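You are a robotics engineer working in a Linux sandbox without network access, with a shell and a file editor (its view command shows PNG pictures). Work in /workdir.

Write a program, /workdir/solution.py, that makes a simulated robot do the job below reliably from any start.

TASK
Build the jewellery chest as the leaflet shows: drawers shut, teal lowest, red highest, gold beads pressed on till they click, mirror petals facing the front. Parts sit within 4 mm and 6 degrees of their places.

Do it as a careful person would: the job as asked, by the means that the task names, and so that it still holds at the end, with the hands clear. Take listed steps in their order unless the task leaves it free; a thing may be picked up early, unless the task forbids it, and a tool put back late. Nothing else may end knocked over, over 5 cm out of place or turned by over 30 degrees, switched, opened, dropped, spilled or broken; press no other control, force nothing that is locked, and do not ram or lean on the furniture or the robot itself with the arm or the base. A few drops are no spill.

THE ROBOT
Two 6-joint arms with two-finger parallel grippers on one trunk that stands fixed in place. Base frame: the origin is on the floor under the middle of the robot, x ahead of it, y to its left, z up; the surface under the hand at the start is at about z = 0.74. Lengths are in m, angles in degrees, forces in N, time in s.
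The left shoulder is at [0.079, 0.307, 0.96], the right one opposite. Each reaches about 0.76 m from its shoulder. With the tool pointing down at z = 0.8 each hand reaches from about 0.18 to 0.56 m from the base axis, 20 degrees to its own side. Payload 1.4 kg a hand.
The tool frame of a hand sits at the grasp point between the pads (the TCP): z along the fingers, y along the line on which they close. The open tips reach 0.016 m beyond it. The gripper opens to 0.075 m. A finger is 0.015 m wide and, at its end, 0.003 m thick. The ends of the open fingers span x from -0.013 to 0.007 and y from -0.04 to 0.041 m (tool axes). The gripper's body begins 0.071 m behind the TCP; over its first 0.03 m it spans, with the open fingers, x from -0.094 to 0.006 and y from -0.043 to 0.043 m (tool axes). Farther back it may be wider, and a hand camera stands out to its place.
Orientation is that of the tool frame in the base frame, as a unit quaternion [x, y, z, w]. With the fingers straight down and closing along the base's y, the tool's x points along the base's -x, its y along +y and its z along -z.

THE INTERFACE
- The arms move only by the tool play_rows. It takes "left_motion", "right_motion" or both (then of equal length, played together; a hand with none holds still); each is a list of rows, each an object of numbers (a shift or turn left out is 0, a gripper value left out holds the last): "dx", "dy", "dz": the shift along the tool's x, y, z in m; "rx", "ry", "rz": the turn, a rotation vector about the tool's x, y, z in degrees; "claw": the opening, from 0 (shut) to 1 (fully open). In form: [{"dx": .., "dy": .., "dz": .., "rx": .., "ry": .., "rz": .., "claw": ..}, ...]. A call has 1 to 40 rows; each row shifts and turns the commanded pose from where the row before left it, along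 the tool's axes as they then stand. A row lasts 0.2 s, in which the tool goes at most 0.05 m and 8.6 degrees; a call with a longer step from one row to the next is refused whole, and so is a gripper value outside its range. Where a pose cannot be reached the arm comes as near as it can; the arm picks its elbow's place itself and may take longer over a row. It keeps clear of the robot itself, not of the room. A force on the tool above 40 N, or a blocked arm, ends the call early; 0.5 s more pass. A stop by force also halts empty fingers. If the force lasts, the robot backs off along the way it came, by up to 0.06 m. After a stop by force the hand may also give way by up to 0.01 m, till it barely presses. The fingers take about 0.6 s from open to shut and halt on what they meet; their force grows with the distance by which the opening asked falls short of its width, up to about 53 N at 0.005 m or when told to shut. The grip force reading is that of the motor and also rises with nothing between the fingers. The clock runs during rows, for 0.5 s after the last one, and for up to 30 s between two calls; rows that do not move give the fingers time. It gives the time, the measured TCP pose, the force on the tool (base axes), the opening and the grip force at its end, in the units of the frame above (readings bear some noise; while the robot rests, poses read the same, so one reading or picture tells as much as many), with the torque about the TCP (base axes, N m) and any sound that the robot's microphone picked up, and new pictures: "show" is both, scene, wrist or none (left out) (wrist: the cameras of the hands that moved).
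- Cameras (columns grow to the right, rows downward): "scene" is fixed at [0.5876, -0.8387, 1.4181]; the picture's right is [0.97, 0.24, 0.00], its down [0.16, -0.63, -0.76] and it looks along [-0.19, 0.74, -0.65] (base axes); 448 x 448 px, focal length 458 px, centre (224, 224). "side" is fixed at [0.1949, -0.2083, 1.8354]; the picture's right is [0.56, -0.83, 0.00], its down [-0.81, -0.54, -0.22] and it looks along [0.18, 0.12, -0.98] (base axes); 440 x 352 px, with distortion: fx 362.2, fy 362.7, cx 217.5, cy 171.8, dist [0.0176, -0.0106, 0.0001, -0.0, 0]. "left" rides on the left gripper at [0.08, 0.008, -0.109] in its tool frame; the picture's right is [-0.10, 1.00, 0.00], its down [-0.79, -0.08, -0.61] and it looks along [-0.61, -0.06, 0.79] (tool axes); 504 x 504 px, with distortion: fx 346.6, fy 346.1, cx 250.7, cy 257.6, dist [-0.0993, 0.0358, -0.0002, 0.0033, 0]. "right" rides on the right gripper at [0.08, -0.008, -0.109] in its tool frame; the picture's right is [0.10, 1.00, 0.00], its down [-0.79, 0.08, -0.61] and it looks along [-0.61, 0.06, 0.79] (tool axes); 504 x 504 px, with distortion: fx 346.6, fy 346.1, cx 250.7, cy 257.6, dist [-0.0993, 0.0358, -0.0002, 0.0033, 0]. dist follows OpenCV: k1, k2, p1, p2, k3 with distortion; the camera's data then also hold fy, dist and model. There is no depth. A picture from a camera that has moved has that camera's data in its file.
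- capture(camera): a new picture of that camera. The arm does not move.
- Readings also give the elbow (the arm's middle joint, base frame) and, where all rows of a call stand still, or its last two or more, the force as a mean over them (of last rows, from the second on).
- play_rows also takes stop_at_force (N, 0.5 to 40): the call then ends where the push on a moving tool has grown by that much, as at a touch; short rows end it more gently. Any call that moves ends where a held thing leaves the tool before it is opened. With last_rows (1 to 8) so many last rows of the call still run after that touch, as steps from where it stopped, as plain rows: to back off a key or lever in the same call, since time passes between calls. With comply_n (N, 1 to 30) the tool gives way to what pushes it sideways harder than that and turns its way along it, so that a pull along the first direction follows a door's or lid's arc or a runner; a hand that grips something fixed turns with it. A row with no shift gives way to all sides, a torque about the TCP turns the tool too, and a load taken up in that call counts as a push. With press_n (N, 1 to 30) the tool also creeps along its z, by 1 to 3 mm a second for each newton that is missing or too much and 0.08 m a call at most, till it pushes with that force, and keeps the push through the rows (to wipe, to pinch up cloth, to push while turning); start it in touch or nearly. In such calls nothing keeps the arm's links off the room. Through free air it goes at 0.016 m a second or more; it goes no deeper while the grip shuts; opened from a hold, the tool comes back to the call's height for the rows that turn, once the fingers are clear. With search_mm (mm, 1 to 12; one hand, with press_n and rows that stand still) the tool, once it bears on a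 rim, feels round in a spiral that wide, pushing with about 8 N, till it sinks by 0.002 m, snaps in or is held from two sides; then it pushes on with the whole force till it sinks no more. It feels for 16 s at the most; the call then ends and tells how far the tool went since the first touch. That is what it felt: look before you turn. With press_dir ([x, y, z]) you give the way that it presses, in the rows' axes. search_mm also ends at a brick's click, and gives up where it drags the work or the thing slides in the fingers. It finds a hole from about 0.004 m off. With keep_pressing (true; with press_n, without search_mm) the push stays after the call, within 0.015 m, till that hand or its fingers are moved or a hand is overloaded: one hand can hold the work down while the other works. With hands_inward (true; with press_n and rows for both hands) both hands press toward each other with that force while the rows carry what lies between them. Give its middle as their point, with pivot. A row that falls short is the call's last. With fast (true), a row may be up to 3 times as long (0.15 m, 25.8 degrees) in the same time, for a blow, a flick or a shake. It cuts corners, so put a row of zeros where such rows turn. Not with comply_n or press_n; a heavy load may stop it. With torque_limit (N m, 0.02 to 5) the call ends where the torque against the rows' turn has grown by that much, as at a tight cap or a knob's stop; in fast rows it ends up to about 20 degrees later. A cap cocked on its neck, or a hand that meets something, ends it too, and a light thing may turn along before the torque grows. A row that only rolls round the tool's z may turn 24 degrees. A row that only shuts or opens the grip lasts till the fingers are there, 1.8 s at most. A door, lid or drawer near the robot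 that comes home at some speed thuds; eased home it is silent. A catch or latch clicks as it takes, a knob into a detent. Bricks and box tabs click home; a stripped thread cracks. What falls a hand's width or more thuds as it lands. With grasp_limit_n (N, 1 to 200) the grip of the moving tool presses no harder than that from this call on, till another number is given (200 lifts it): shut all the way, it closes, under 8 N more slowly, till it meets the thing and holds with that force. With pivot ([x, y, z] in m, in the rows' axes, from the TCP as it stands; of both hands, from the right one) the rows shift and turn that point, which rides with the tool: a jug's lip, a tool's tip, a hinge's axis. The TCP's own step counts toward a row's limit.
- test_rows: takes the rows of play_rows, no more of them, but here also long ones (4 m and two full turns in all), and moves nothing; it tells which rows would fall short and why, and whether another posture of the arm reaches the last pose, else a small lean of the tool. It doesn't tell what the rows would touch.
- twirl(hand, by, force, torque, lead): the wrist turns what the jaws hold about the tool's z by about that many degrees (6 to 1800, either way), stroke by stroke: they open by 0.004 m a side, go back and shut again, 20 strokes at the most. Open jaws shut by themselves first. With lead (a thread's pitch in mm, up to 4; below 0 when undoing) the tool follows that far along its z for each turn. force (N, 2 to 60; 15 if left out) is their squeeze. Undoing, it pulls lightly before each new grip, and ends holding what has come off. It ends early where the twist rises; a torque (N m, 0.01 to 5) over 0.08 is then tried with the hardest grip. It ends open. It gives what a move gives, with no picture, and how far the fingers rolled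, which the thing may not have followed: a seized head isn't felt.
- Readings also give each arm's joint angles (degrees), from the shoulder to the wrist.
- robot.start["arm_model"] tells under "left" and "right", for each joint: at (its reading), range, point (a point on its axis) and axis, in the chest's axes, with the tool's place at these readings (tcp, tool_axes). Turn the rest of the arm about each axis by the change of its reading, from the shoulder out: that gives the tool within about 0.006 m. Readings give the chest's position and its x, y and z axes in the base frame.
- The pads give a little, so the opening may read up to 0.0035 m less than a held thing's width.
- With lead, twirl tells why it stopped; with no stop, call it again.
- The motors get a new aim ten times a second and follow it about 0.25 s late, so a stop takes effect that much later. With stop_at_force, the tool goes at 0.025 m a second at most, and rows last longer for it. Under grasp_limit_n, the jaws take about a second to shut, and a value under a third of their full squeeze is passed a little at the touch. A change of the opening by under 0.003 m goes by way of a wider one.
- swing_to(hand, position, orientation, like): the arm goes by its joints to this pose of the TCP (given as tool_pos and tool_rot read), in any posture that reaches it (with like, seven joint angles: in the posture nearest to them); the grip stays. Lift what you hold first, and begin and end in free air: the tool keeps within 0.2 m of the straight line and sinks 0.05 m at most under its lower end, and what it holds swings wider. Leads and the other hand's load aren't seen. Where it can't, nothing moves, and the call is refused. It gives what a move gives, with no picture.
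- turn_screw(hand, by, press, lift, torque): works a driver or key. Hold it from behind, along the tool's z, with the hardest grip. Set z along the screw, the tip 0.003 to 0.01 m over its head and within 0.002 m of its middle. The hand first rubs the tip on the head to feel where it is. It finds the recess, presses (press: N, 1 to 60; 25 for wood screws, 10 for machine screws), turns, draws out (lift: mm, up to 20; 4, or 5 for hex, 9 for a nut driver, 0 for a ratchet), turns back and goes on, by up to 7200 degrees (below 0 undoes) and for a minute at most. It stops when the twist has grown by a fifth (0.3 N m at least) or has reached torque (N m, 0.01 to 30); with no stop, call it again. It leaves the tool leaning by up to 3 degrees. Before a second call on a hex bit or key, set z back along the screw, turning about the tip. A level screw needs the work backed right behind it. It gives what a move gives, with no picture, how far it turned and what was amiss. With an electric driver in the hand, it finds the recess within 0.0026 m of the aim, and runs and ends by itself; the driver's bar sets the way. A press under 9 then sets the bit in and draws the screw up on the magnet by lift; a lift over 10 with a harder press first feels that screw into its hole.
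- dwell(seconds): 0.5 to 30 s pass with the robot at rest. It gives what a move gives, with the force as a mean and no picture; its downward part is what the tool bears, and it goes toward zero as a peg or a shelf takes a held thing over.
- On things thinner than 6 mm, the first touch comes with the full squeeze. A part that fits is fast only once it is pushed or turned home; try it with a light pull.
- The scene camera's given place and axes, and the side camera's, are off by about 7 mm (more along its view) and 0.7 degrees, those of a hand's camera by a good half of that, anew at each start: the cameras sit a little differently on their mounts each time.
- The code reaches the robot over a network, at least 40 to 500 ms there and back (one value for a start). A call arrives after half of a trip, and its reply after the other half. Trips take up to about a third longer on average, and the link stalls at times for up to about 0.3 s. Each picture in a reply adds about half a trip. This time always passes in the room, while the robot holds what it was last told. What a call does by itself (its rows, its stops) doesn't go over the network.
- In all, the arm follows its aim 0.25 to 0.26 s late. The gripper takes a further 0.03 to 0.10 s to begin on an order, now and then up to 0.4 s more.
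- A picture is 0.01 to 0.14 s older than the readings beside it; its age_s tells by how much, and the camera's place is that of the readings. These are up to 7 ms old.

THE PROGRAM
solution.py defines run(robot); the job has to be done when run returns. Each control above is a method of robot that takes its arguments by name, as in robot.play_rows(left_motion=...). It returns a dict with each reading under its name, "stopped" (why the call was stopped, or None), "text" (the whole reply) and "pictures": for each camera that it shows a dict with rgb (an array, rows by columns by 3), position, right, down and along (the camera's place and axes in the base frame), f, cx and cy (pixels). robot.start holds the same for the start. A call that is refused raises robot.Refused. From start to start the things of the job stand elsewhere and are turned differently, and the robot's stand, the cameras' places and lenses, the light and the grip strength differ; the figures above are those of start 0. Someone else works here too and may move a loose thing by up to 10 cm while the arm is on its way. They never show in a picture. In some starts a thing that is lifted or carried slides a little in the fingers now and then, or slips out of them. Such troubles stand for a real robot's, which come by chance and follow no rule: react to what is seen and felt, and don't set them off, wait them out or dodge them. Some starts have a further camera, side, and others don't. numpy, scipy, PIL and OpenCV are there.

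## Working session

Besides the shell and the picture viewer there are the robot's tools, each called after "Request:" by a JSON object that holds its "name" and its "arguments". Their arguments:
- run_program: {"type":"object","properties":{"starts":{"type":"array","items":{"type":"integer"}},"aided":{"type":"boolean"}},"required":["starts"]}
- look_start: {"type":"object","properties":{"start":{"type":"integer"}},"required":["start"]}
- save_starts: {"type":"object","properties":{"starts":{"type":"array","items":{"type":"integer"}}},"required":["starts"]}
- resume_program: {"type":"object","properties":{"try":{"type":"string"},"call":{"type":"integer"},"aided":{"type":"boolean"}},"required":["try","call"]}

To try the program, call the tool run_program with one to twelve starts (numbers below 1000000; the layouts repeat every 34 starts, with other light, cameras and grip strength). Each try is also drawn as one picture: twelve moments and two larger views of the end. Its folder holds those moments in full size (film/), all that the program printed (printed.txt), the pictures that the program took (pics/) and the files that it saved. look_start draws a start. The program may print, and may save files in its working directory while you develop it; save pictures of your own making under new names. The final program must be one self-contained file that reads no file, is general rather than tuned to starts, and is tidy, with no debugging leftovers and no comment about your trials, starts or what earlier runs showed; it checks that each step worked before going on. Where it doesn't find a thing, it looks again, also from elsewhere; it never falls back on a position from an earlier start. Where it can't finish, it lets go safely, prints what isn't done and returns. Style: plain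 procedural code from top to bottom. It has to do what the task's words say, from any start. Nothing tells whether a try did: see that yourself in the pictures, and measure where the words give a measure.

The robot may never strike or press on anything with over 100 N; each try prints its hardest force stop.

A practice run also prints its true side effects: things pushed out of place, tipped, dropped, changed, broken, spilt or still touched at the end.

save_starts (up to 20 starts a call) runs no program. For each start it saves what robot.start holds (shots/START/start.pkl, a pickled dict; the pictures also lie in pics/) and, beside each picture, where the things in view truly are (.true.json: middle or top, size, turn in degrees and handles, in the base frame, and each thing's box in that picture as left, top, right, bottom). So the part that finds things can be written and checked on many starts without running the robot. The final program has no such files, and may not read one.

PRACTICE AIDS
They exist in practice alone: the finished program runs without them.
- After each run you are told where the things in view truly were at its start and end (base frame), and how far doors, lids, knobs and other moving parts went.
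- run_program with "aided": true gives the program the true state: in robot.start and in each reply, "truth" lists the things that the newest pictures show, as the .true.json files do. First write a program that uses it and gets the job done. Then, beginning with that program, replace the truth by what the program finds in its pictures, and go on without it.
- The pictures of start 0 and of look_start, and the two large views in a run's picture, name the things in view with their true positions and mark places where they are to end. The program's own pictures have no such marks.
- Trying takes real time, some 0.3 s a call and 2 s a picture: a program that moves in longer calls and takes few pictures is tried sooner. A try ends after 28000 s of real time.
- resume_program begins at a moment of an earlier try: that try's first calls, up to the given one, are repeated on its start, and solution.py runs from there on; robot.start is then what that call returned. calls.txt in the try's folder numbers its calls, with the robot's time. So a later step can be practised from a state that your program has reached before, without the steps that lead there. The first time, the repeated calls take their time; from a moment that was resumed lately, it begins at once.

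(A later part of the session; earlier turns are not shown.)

```bash
cd /workdir && wc -l src/*.py && cat src/a_geom.py src/b_arm.py src/c_view.py src/d_shape.py src/e_parts.py
```

```text
    80 src/a_geom.py
   127 src/b_arm.py
   121 src/c_view.py
   102 src/d_shape.py
    82 src/e_parts.py
   269 src/f_move.py
   150 src/g_look.py
   129 src/h_fit.py
   128 src/i_find.py
    36 src/j_survey.py
   171 src/k_plan.py
   409 src/l_act.py
    82 src/m_run.py
  1886 total
import numpy as np
import cv2
from scipy import ndimage
from scipy.spatial import ConvexHull
from scipy.spatial.transform import Rotation

# Lengths are in mm, angles in degrees, poses are 4 x 4 matrices.  The work frame is that of the
# project board: the origin lies on its surface under the middle of the plinth's jig, x points
# away from the robot and z up.

HANDS = ("left", "right")
OTHER = {"left": "right", "right": "left"}
X, Y, Z = np.eye(3)


# ---------------------------------------------------------------- poses (single or stacked)

def turn(vector):
    """Rotation matrix of a rotation vector."""
    vector = np.array(vector, float)
    return Rotation.from_rotvec(vector.reshape(-1, 3), degrees=True).as_matrix().reshape(vector.shape + (3,))


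def turn_of(R):
    """Rotation vector of a rotation matrix."""
    return Rotation.from_matrix(R[..., :3, :3].reshape(-1, 3, 3)).as_rotvec(degrees=True).reshape(R.shape[:-2] + (3,))


def pose(position=(0, 0, 0), R=np.eye(3)):
    position = np.asarray(position, float)
    T = np.zeros(np.broadcast_shapes(position.shape[:-1], R.shape[:-2]) + (4, 4))
    T[..., :3, :3], T[..., :3, 3], T[..., 3, 3] = R, position, 1
    return T


def inverse(T):
    return np.linalg.inv(T)


def apply(T, points):
    points = np.asarray(points, float)
    return points @ T[..., :3, :3].swapaxes(-1, -2) + (T[..., :3, 3] if T.ndim == 2 else T[..., None, :3, 3])


def shifted(T, shift):
    return pose(T[..., :3, 3] + shift, T[..., :3, :3])


def nudged(T, step):
    """T shifted by step[:3] and turned about its own origin by step[3:], in the outer axes."""
    step = np.asarray(step, float)
    return pose(T[..., :3, 3] + step[..., :3], turn(step[..., 3:]) @ T[..., :3, :3])


def difference(A, B):
    """The step that nudges B to A."""
    return np.concatenate([A[..., :3, 3] - B[..., :3, 3],
                           turn_of(A[..., :3, :3] @ B[..., :3, :3].swapaxes(-1, -2))], -1)


def length(vector):
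    return np.linalg.norm(vector, axis=-1)


def unit(vector):
    return vector / length(vector)[..., None]


def cross(a, b):
    """Cross product along the last axis; much quicker than numpy's for small arrays."""
    return a[..., [1, 2, 0]] * b[..., [2, 0, 1]] - a[..., [2, 0, 1]] * b[..., [1, 2, 0]]


def tool_pose(position, yaw=0.0, pitch=0.0, roll=0.0):
    """Fingers down, pitched away from the hand camera, then turned about the vertical."""
    return pose(position, turn(Z * yaw) @ turn(-Y * pitch) @ turn(X * roll) @ np.diag([-1.0, 1, -1]))


def part_pose(position, yaw=0.0):
    return pose(position, turn(Z * yaw))


# ---------------------------------------------------------------- the arms and their errors

# Joint angles count from the posture with the upper arm upright and the forearm and the fingers
# pointing ahead.  LINKS leads from each joint to the next in that posture, and last to the TCP.
AXES = np.array([Z, Y, Y, Y, Z, X])
LINKS = np.array([[20, 0, 0], [0, 0, 264], [245, 0, 60], [74, 0, 0], [0, 0, 0], [166.3, 0, -44]])
TOOL = turn(Y * 90)
# The elbow is kept well bent: nearly straight, it is not where its reading says.
LIMITS = np.array([[-140, 140], [-88, 118], [-54, 85], [-88, 88], [-88, 88], [-118, 118]])
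STRAIGHT_ELBOW = -76.2

# What is learnt about an arm from its camera's pictures, with its spread before the first one:
# joint offsets, sag per N m, place and tilt of the arm's base, and the camera's seat on the hand.
OFFSET, SAG, BASE, SEAT = slice(0, 6), slice(6, 12), slice(12, 18), slice(18, 24)
USUAL_ERROR = np.r_[np.zeros(6), 0, 0.04, 0.08, 0.3, 1.0, 0, np.zeros(12)]
ERROR_SPREAD = np.r_[0.7, 0.8, 0.8, 3.5, 2, 3, 0.001, 0.04, 0.06, 0.3, 0.5, 0.001,
                     80, 100, 8, 0.5, 1.0, 1.5, 4, 4, 4, 0.4, 0.4, 0.4]


def new_arm(start, hand):
    chest = pose(1000 * np.array(start["chest position"]), np.array(start["chest axes"], float).T)
    foot = apply(chest, 1000 * np.array(start["arm_model"][hand]["point"][0]) * [1, 1, 0])
    reading = read_pose(start, hand)
    return {"name": hand, "foot": pose(foot, turn(turn_of(chest))), "board": np.eye(4),
            "camera": inverse(reading) @ given_pose(start["pictures"][hand]),
            "error": USUAL_ERROR.copy(), "usual": USUAL_ERROR.copy(), "doubt": np.diag(ERROR_SPREAD ** 2),
            "spread": ERROR_SPREAD.copy(), "sightings": []}


def read_pose(reply, hand):
    return pose(1000 * np.array(reply[hand + "_tool_pos"]), Rotation.from_quat(reply[hand + "_tool_rot"]).as_matrix())


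def given_pose(picture):
    axes = np.array([picture["right"], picture["down"], picture["along"]], float).T
    return pose(1000 * np.array(picture["position"], float), turn(turn_of(axes)))


def forward(base, q):
    """Tool pose at joint angles q, and the pose of each link with its origin in its joint."""
    turns, T, links = pose(R=turn(np.asarray(q)[..., None] * AXES)), base, []
    for i in range(6):
        links.append(T @ turns[..., i, :, :])
        T = links[-1] @ pose(LINKS[i])
    return T @ pose(R=TOOL), np.stack(links, -3)


def joints_for(base, T):
    """Joint angles for a tool pose.  Beyond reach the elbow's angle goes on past straight."""
    T = inverse(base) @ T @ pose(R=TOOL.T) @ pose(-LINKS[5])
    x, y, z = np.moveaxis(T[..., :3, 3], -1, 0)
    swivel = np.degrees(np.arctan2(y, x))
    R = turn(-swivel[..., None] * Z) @ T[..., :3, :3]
    dip, side = np.arctan2(-R[..., 2, 0], R[..., 0, 0]), np.arcsin(np.clip(R[..., 1, 0], -1, 1))
    roll = np.arctan2(-R[..., 1, 2], R[..., 1, 1])
    out, up = np.hypot(x, y) - LINKS[0, 0] - LINKS[3, 0] * np.cos(dip), z + LINKS[3, 0] * np.sin(dip)
    upper, fore = length(LINKS[1]), length(LINKS[2])
    cosine = (out ** 2 + up ** 2 - upper ** 2 - fore ** 2) / (2 * upper * fore)
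    bend = np.arccos(np.clip(cosine, -1, 1))
    shoulder = np.degrees(np.arctan2(out, up) - np.arctan2(fore * np.sin(bend), upper + fore * np.cos(bend)))
    elbow = np.degrees(bend) + STRAIGHT_ELBOW
    return np.stack([swivel, shoulder, elbow - 100 * np.maximum(cosine - 1, 0), np.degrees(dip) - shoulder - elbow,
                     np.degrees(side), np.degrees(roll)], -1)


def reach_of(q):
    """How far the wrist is from the first joint's axis.  Near that axis the arm moves erratically."""
    dips = np.radians(np.cumsum(q[..., 1:4], -1))
    return LINKS[0, 0] + np.cos(dips) @ LINKS[1:4, 0] + np.sin(dips) @ LINKS[1:4, 2]


def gravity_torques(q):
    tool, links = forward(np.eye(4), q)
    points, axes = links[..., :3, 3], (links[..., :3, :3] @ AXES[..., None])[..., 0]
    shares = np.array([[0, .5, .5, 0, 0, 0], [0, 0, .5, .5, 0, 0], [0, 0, 0, .3, .7, 0], [0, 0, 0, 0, 0, 1]])
    centres = np.concatenate([shares @ points, apply(tool, [[-40, 0, -90]])], -2)
    borne = np.triu(np.ones((6, 5)), -1) * 9.81 * np.array([1.3, 1.0, 0.4, 0.4, 0.6])
    return (axes * cross(borne @ centres - borne.sum(1)[:, None] * points, -Z)).sum(-1) / 1000


def true_base(arm):
    return inverse(arm["board"]) @ nudged(arm["foot"], arm["error"][BASE])


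def bend_of(arm, q):
    """How far the joints truly are from their readings."""
    return arm["error"][OFFSET] + arm["error"][SAG] * gravity_torques(q)


def camera_seat(arm):
    return nudged(np.eye(4), arm["error"][SEAT]) @ arm["camera"]


def twists(points, axes, at):
    """Shift of the point `at` and turn, per degree about each of the axes (as columns)."""
    return np.vstack([np.radians(cross(axes, at - points)).T, axes.T])


def true_camera(arm, q):
    """The camera's pose in the work frame at joint angles as read, and its slopes by the errors."""
    base = true_base(arm)
    tool, links = forward(base, q + bend_of(arm, q))
    camera = tool @ camera_seat(arm)
    by_joint = twists(links[:, :3, 3], (links[:, :3, :3] @ AXES[..., None])[..., 0], camera[:3, 3])
    outer = inverse(arm["board"])[:3, :3]
    by_base, by_seat = (np.hstack([np.vstack([R, 0 * R]), twists(T[None, :3, 3], R.T, camera[:3, 3])])
                        for T, R in ((base, outer), (tool, tool[:3, :3])))
    return camera, np.hstack([by_joint, by_joint * gravity_torques(q), by_base, by_seat])


def learn_errors(arm):
    """Fits the arm's errors to all sightings: camera poses found on the board, with their weights."""
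    for _ in range(4):
        H = np.diag(arm["spread"] ** -2.0)
        g = H @ (arm["usual"] - arm["error"])
        for q, seen, weight in arm["sightings"]:
            camera, A = true_camera(arm, q)
            miss = difference(seen, camera)
            trust = 1 / (1 + miss @ weight @ miss / 30) if len(arm["sightings"]) > 4 else 1
            H, g = H + trust * A.T @ weight @ A, g + trust * A.T @ weight @ miss
        step = np.linalg.solve(H, g)
        arm["error"] = arm["error"] + step
        if np.abs(step).max() < 0.2:
            break
    arm["doubt"] = np.linalg.inv(H)


# ---------------------------------------------------------------- pictures

GRID = 20.0
GRID_PHASE = np.array([2.0, 0.0])


def new_view(picture):
    """A picture with its lens data, and the camera's pose in the robot's frame as it is given."""
    lens = np.array([[picture["f"], 0, picture["cx"]], [0, picture.get("fy", picture["f"]), picture["cy"]], [0, 0, 1.0]])
    rgb = np.ascontiguousarray(picture["rgb"][..., :3])
    return {"rgb": rgb, "log": np.log(cv2.GaussianBlur(rgb.astype(np.float32), (0, 0), 0.7) + 12),
            "lens": lens, "dist": np.array(picture.get("dist", np.zeros(5)), float),
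            "given": given_pose(picture)}


def rays_of(view, pixels):
    """Directions, in the camera's axes, in which these pixels look."""
    if len(pixels) == 0:
        return np.zeros((0, 3))
    flat = cv2.undistortPointsIter(np.asarray(pixels, float).reshape(-1, 1, 2), view["lens"], view["dist"],
                                   None, None, (3, 20, 1e-9)).reshape(-1, 2)
    return np.c_[flat, np.ones(len(flat))]


def pixels_of(view, points, camera=None):
    """Where points of the work frame show in the picture."""
    local = apply(inverse(view["pose"] if camera is None else camera), points)
    depth = np.maximum(local[..., 2], 1.0)
    x, y = local[..., 0] / depth, local[..., 1] / depth
    (k1, k2, p1, p2, k3), lens = view["dist"], view["lens"]
    r2 = np.minimum(x * x + y * y, 2.0)
    scale = 1 + r2 * (k1 + r2 * (k2 + r2 * k3))
    return np.stack([lens[0, 0] * (x * scale + 2 * p1 * x * y + p2 * (r2 + 2 * x * x)) + lens[0, 2],
                     lens[1, 1] * (y * scale + 2 * p2 * x * y + p1 * (r2 + 2 * y * y)) + lens[1, 2]], -1)


def sample(image, pixels):
    """Interpolated values of an image at an array of pixels."""
    pixels = np.asarray(pixels, np.float32)
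    flat = pixels.reshape(-1, 2)
    flat = np.pad(flat, ((0, -len(flat) % 256 or 256), (0, 0))).reshape(-1, 256, 2)
    values = cv2.remap(image, flat[..., 0], flat[..., 1], cv2.INTER_LINEAR, borderMode=cv2.BORDER_REPLICATE)
    return values.reshape((-1,) + image.shape[2:])[:pixels.size // 2].reshape(pixels.shape[:-1] + image.shape[2:])


def in_picture(view, pixels, margin=3):
    rows, columns = view["rgb"].shape[:2]
    return ((pixels > margin) & (pixels < np.array([columns, rows]) - 1 - margin)).all(-1)


def pale_lines(view):
    """Points on thin pale lines over an even, cool ground, with the lines' normals."""
    grey = np.log(view["rgb"].astype(np.float32).mean(2) + 8)
    gx, gy, xx, xy, yy = (ndimage.gaussian_filter(grey, 1.2, order=order)
                          for order in ((0, 1), (1, 0), (0, 2), (1, 1), (2, 0)))
    half = np.hypot((xx - yy) / 2, xy)
    across, along = (xx + yy) / 2 - half, (xx + yy) / 2 + half
    angle = np.arctan2(2 * xy, xx - yy) / 2 + np.pi / 2
    nx, ny = np.cos(angle), np.sin(angle)
    offset = -(gx * nx + gy * ny) / np.minimum(across, -1e-6)
    crest = (across < -0.008) & (np.abs(along) < -0.35 * across) & (np.abs(offset) * np.maximum(abs(nx), abs(ny)) <= 0.5)
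    rows, columns = np.nonzero(crest)
    normals = np.c_[nx[crest], ny[crest]]
    pixels = np.c_[columns, rows] + offset[crest][:, None] * normals
    one, middle, two = (sample(view["log"], pixels + side * normals) for side in (-3.5, 0, 3.5))
    ground = (one + two) / 2
    contrast = (middle - ground).mean(1)
    good = (in_picture(view, pixels, 4) & (np.abs(one - two).max(1) < 0.09) & (contrast > 0.025) & (contrast < 0.5)
            & (ground[:, 0] - ground[:, 2] < 0.25))
    return pixels[good], normals[good]


def grid_fit(view, pixels, normals, guess, spread):
    """The camera's pose from the board's grid, up to whole squares, and its weight matrix.

    spread tells how far off the guess may be in mm and degrees.  Gives None without enough grid."""
    if len(pixels) < 80:
        return None
    rays = rays_of(view, pixels)
    planes = unit(cross(rays, rays_of(view, pixels + normals[:, ::-1] * [-1, 1])))
    R, centre = guess[:3, :3], guess[:3, 3].copy()
    for width in np.geomspace(max(0.04, np.radians(3 * spread[1])), 0.03, 10):
        outer = planes @ R.T
        across = (np.abs(outer[:, 1]) > np.abs(outer[:, 0])).astype(int)
        miss, A = outer[np.arange(len(outer)), 1 - across], cross(outer, np.eye(3)[1 - across])
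        trust, prior = (1 + (miss / width) ** 2) ** -2, 100 / spread[1] ** 4
        pull = prior * np.radians(turn_of(R @ guess[:3, :3].T))
        R = turn(-np.degrees(np.linalg.solve(A.T @ (A * trust[:, None]) + prior * np.eye(3), A.T @ (trust * miss) + pull))) @ R
    outer = rays @ R.T
    keep = (np.abs(miss) < 0.12) & (outer[:, 2] < -0.15 * length(outer))
    rays, across, slopes = rays[keep], across[keep], outer[keep, :2] / -outer[keep, 2:]
    if len(rays) < 80:
        return None
    apart = length(slopes[::len(rays) // 40, None] - slopes) * centre[2]
    apart = apart[np.minimum(*[((apart < 45) & (across == k)).sum(1) for k in (0, 1)]).argmax()]
    heights = centre[2] + np.arange(-3 * spread[0], 3 * spread[0] + 0.1, 0.5)
    waves = np.stack([np.exp(2j * np.pi / GRID * heights[:, None] * slopes[(apart < 60) & (across == k), k]).sum(1)
                      for k in (0, 1)], 1)
    best = np.abs(waves).sum(1).argmax()
    place = GRID_PHASE - np.angle(waves[best]) * GRID / (2 * np.pi)
    centre = np.r_[place + GRID * np.round((centre[:2] - place) / GRID), heights[best]]
    each, phase, direction = np.arange(len(rays)), GRID_PHASE[across], np.eye(3)[1 - across]
    for reach, width in zip((60, 60, 80, 110, 150, 200, 280, 900, 900, 900), (6, 4, 4, 3, 3, 3, 3, 2, 1.5, 1.5)):
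        outer = rays @ R.T
        hit = centre[across] - centre[2] * outer[each, across] / outer[:, 2]
        to_line = np.zeros_like(outer)
        to_line[each, across], to_line[:, 2] = np.round((hit - phase) / GRID) * GRID + phase - centre[across], -centre[2]
        plane = cross(to_line, direction)
        scale = view["lens"][0, 0] / length((plane @ R)[:, :2])
        miss = (plane * outer).sum(1) * scale
        A = np.c_[cross(outer, direction), np.radians(cross(outer, plane))] * scale[:, None]
        trust = np.clip(1 - (miss / width) ** 2, 0, 1) ** 2 * (apart < reach)
        H = A.T @ (A * trust[:, None])
        step = -np.linalg.solve(H + np.diag([0.02] * 3 + [1.0] * 3), A.T @ (trust * miss))
        centre, R = centre + step[:3], turn(step[3:]) @ R
    hits = np.abs(miss) < 0.8
    if hits.mean() < 0.75 or min((hits & (across == k)).sum() for k in (0, 1)) < 30:
        return None
    return pose(centre, R), H


# ---------------------------------------------------------------- shapes made of convex pieces

def box(x, y, z):
    return np.array([[a, b, c] for a in x for b in y for c in z], float)


def plate(outline, y):
    """An outline of (half width, height) pairs, mirrored in x, between two values of y."""
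    return np.array([[side * half, b, z] for half, z in outline for side in (-1, 1) for b in y], float)


def lathed(outline, sides=16):
    """An outline of (radius, height) pairs, turned about z."""
    angles = np.arange(sides) * 2 * np.pi / sides
    return np.array([[r * np.cos(a), r * np.sin(a), z] for r, z in outline for a in angles])


def spaced(a, b, step):
    count = max(1, int(round(length(b - a) / step)))
    return a + (np.arange(count)[:, None] + 0.5) / count * (b - a)


def colour_of(colour, normal):
    """A piece that is "faced" is so on its two broad sides, one with a "mirror" on its front; the rest is plain card."""
    return "card" if {"faced": abs(normal[1]), "mirror": -normal[1]}.get(colour, 1) < 0.9 else colour


def new_shape(pieces, marks=(), step=3.0):
    """Planes, edge points and face points of (colour, corners) pieces; marks are openings on faces.

    A row of edges holds a point, the edge's direction, and the normals of the two faces there."""
    planes, edges, faces = [], [], []
    for colour, corners in list(pieces) + list(marks):
        hull = ConvexHull(corners)
        normals, own = hull.equations[:, :3], np.unique(hull.equations.round(5) + 0.0, axis=0)
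        planes.append(own)
        for i, triangle in enumerate(hull.simplices):
            for k, j in enumerate(hull.neighbors[i]):
                a, b = corners[np.delete(triangle, k)]
                if j > i and normals[i] @ normals[j] < 0.999 and length(b - a) > 0.8:
                    colours = [colour_of(colour, normal) for normal in normals[[i, j]]]
                    edges += [(len(planes) - 1, colours, [p, unit(b - a), normals[i], normals[j]]) for p in spaced(a, b, step)]
        for plane in own if len(planes) <= len(pieces) else []:
            rim = corners[np.abs(corners @ plane[:3] + plane[3]) < 0.01]
            u = unit(rim[1] - rim[0])
            axes = np.array([u, cross(plane[:3], u)])
            low, high = ((rim - rim[0]) @ axes.T).min(0), ((rim - rim[0]) @ axes.T).max(0)
            spots = np.stack(np.meshgrid(*[spaced(low[[k]], high[[k]], 2 * step) for k in (0, 1)]), -1).reshape(-1, 2)
            spots = rim[0] + spots @ axes
            spots = spots[(spots @ own[:, :3].T + own[:, 3]).max(1) < 0.01]
            faces += [(colour_of(colour, plane), [p, plane[:3]]) for p in (spots if len(spots) else [rim.mean(0)])]
    most = max(map(len, planes))
    corners = np.vstack([corners for _, corners in pieces])
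    shape = {"planes": np.array([np.resize(own, (most, 4)) for own in planes[:len(pieces)]]),
             "pieces": [each for _, each in pieces], "corners": corners, "low": corners.min(0), "high": corners.max(0)}
    owner, colours, edges = (np.array(column) for column in zip(*edges))
    across = 0.3 * (edges[:, 2] - edges[:, 3])
    bare = np.minimum(distance_to(shape, edges[:, 0] + across), distance_to(shape, edges[:, 0] - across)) > 0.001
    bare |= (owner >= len(pieces)) & (distance_to(shape, edges[:, 0]) > 0.01)
    shape["edges"], shape["edge colours"] = edges[bare], colours[bare]
    colours, faces = (np.array(column) for column in zip(*faces))
    bare = distance_to(shape, faces[:, 0] + 0.2 * faces[:, 1]) > 0.1
    shape["faces"], shape["face colours"] = faces[bare], colours[bare]
    shape["skin"] = np.vstack([corners, shape["edges"][::2, 0], shape["faces"][::2, 0]])
    return shape


def distance_to(shape, points):
    """At least this far are points, given in the shape's frame, from it; below zero inside."""
    planes = shape["planes"]
    heights = points @ planes[..., :3].reshape(-1, 3).T + planes[..., 3].ravel()
    return heights.reshape((len(points),) + planes.shape[:2]).max(2).min(1)


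def clearance(points, bodies, enough=30.0):
    """Each point's distance from the nearest of the (shape, pose) bodies, up to `enough`."""
    flat = points.reshape(-1, 3)
    gaps, low, high = np.full(len(flat), float(enough)), flat.min(0), flat.max(0)
    for shape, T in bodies:
        corners = apply(T, shape["corners"])
        if (corners.min(0) - enough < high).all() and (corners.max(0) + enough > low).all():
            near = np.nonzero(((flat > corners.min(0) - enough) & (flat < corners.max(0) + enough)).all(1))[0]
            gaps[near] = np.minimum(gaps[near], distance_to(shape, apply(inverse(T), flat[near])))
    return gaps.reshape(points.shape[:-1])


def hidden(points, eye, bodies, margin):
    """Which of the points the bodies, grown by the margin, hide from the eye."""
    blocked, rays = np.zeros(len(points), bool), unit(points - eye)
    for shape, T in bodies:
        middle, radius = apply(T, (shape["low"] + shape["high"]) / 2) - eye, length(shape["high"] - shape["low"]) / 2
        near = np.nonzero(~blocked & (length(cross(rays, middle)) < radius + 5))[0]
        normals, offsets = shape["planes"][..., :3], shape["planes"][..., 3] - margin
        here = np.tensordot(apply(inverse(T), points[near]), normals, (1, 2)) + offsets
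        there = normals @ apply(inverse(T), eye) + offsets
        share = here / np.where(here == there, 1e-9, here - there)
        enter = np.where(here > 0, np.where(there < 0, share, 2), 0).max(2)
        leave = np.where((here <= 0) & (there > 0), share, 1).min(2)
        blocked[near] = (enter < leave).any(1)
    return blocked


# ---------------------------------------------------------------- the kit and the hands

def jig_shape():
    arms = (((53, 64), (41, 70)), ((35, 53), (59, 70)))
    return new_shape([("card", box(a * np.array(x), b * np.array(y), (0, 10))) for x, y in arms for a in (-1, 1) for b in (-1, 1)]
                     + [("card", box((2, 52), (122, 264), (0, 17))), ("card", box((-129, -97), (122, 264), (0, 13)))])


def plinth_shape():
    slots = [((-13.5, 16.5), (41.35, 46.65)), ((-13.5, 16.5), (-46.65, -41.35)), ((34.35, 39.65), (-15, 15))]
    return new_shape([("marble", box((-52, 52), (-58, 58), (0, 22)))], [("slot", box(x, y, (21.95, 22.05))) for x, y in slots])


def tab(half, root, tip):
    """A tab that tapers on all sides towards its tip."""
    return "card", np.vstack([box((-half, half), (-2.4, 2.4), (root, tip + 3 * np.sign(root - tip))),
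                              box((1.7 - half, half - 1.7), (-0.5, 0.5), (tip,))])


def panel_shape(half, runners):
    pieces = [("faced", box((-half, half), (-2.5, 2.5), (0, 108.5))), tab(14.5, 0, -15), tab(14.5, 108.5, 115.5)]
    return new_shape(pieces + [("card", box((-31, 31), (-9.5, -2.5), (z - 4, z))) for z in runners])


def top_shape():
    return new_shape([("marble", box((-47, 47), (-55, 55), (0, 11))), ("gold", box((9, 27), (-50, 50), (11, 22)))],
                     [("slot", box((15.25, 20.75), (y - 6.5, y + 6.5), (21.95, 22.05))) for y in (-36.5, 0, 36.5)])


def drawer_shape(colour):
    sides = [np.array([[x, side * y, z] for x, y in ((0, 37), (0, 40), (63, 40), (66.5, 37.5), (66.5, 37)) for z in (0.5, 30.5)])
             for side in (-1, 1)]
    peg = apply(pose((-5, 0, 16.5), turn(-Y * 90)), lathed([(3, 0), (3, 8), (2, 9.5)], 8))
    return new_shape([(colour, box((-5, 0), (-45, 45), (0, 33))), ("card", box((63.5, 66.5), (-37, 37), (0.5, 30.5))),
                      ("card", box((0, 63.5), (-37, 37), (0.5, 3.5))), ("card", peg)] + [("card", side) for side in sides])


def petal_shape(scale):
    outline = scale * np.array([(10, 0), (15, 2.5), (18.5, 6.5), (20.5, 12.5), (21.3, 20), (20.5, 31.5), (18, 41.5),
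                                (13.5, 51.5), (7, 61.5), (0.3, 69)])
    return new_shape([("mirror", plate(outline, (-3, 2.5))), tab(6, 0, -10.5)])


def finger_pieces(side, gap=0):
    """From sections of (height, far side, thickness); the side towards the camera is straight."""
    sections = [np.array([[x, side * (y + gap / 2), z] for x in (far, 6.3) for y in (0, thick)])
                for z, far, thick in ((16, -5, 1.6), (-3, -20, 5), (-23, -36, 11), (-42, -58, 20), (-60, -88, 23))]
    return [("hand", np.vstack(pair)) for pair in zip(sections[:-1], sections[1:])]


SHAPES = {
    "jig": jig_shape(), "plinth": plinth_shape(), "side": panel_shape(38, (36, 72)), "back": panel_shape(40.5, ()),
    "top": top_shape(), "teal": drawer_shape("teal"), "purple": drawer_shape("purple"), "red": drawer_shape("red"),
    "bead": new_shape([("gold", lathed([(7.6, -7.5), (8.85, -6), (8.85, 3.3), (5.8, 7.5)]))],
                      [("slot", lathed([(3.2, -7.55), (3.2, -7.45)]))], step=1.2),
    "tall": petal_shape(1.0), "short": petal_shape(0.66),
}
FINGERS = {side: new_shape(finger_pieces(side), step=3.5) for side in (-1, 1)}
PALM = new_shape([("hand", box((-94, 8), (-44, 44), (-82, -60))), ("hand", box((-78, -10), (-33, 33), (-200, -82)))], step=7)
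MOUNT = new_shape([("hand", box((-10, 76), (-13, 13), (-124, -112))), ("hand", box((76, 104), (-20, 20), (-130, -101)))], step=6)

FOREARM = new_shape([("hand", np.vstack([box((-35, 30), (-36, 36), (-35, 75)), box((215, 280), (-36, 36), (25, 95))]))], step=9)
WRIST = new_shape([("hand", box((0, 108), (-36, 36), (-35, 92)))], step=8)
TRUNK = new_shape([("hand", box((-200, 100), (-425, 425), (-175, -100))), ("hand", box((-200, 0), (-130, 130), (-300, 800)))]
                  + [("hand", box((-90, 90), (y - 90, y + 90), (-100, 30))) for y in (-300, 300)], step=100)
TABLE = new_shape([("card", box((-230, 500), (-700, 700), (-60, 0))),
                   ("card", np.vstack([box((122, 390), (-340, 340), (0,)), box((240, 330), (-340, 340), (262,))]))], step=100)

# Where the kit is laid out: kind, place and turn.  Each part is looked for before it is touched.
LAYOUT = {
    "jig": ("jig", (0, 0, 0), 0), "plinth": ("plinth", (0, 0, 0), 0),
    "first side panel": ("side", (27, 135, 17.5), 0), "second side panel": ("side", (27, 193, 17.5), 0),
    "back panel": ("back", (27, 251, 17.5), 0),
    "tall petal": ("tall", (-113, 135, 13), 0), "first short petal": ("short", (-113, 193, 13), 0),
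    "second short petal": ("short", (-113, 251, 13), 0),
    "teal drawer": ("teal", (-128, -165, 0), 0), "purple drawer": ("purple", (2, -165, 0), 0), "red drawer": ("red", (2, -295, 0), 0),
}
# The parts that lie about freely, and where the search for them begins.
STREWN = {"top": ("top", (-30, 380, 0), 0), "first bead": ("bead", (-108, -265, 7.5), 0),
          "second bead": ("bead", (-108, -315, 7.5), 0), "third bead": ("bead", (-108, -365, 7.5), 0)}
```

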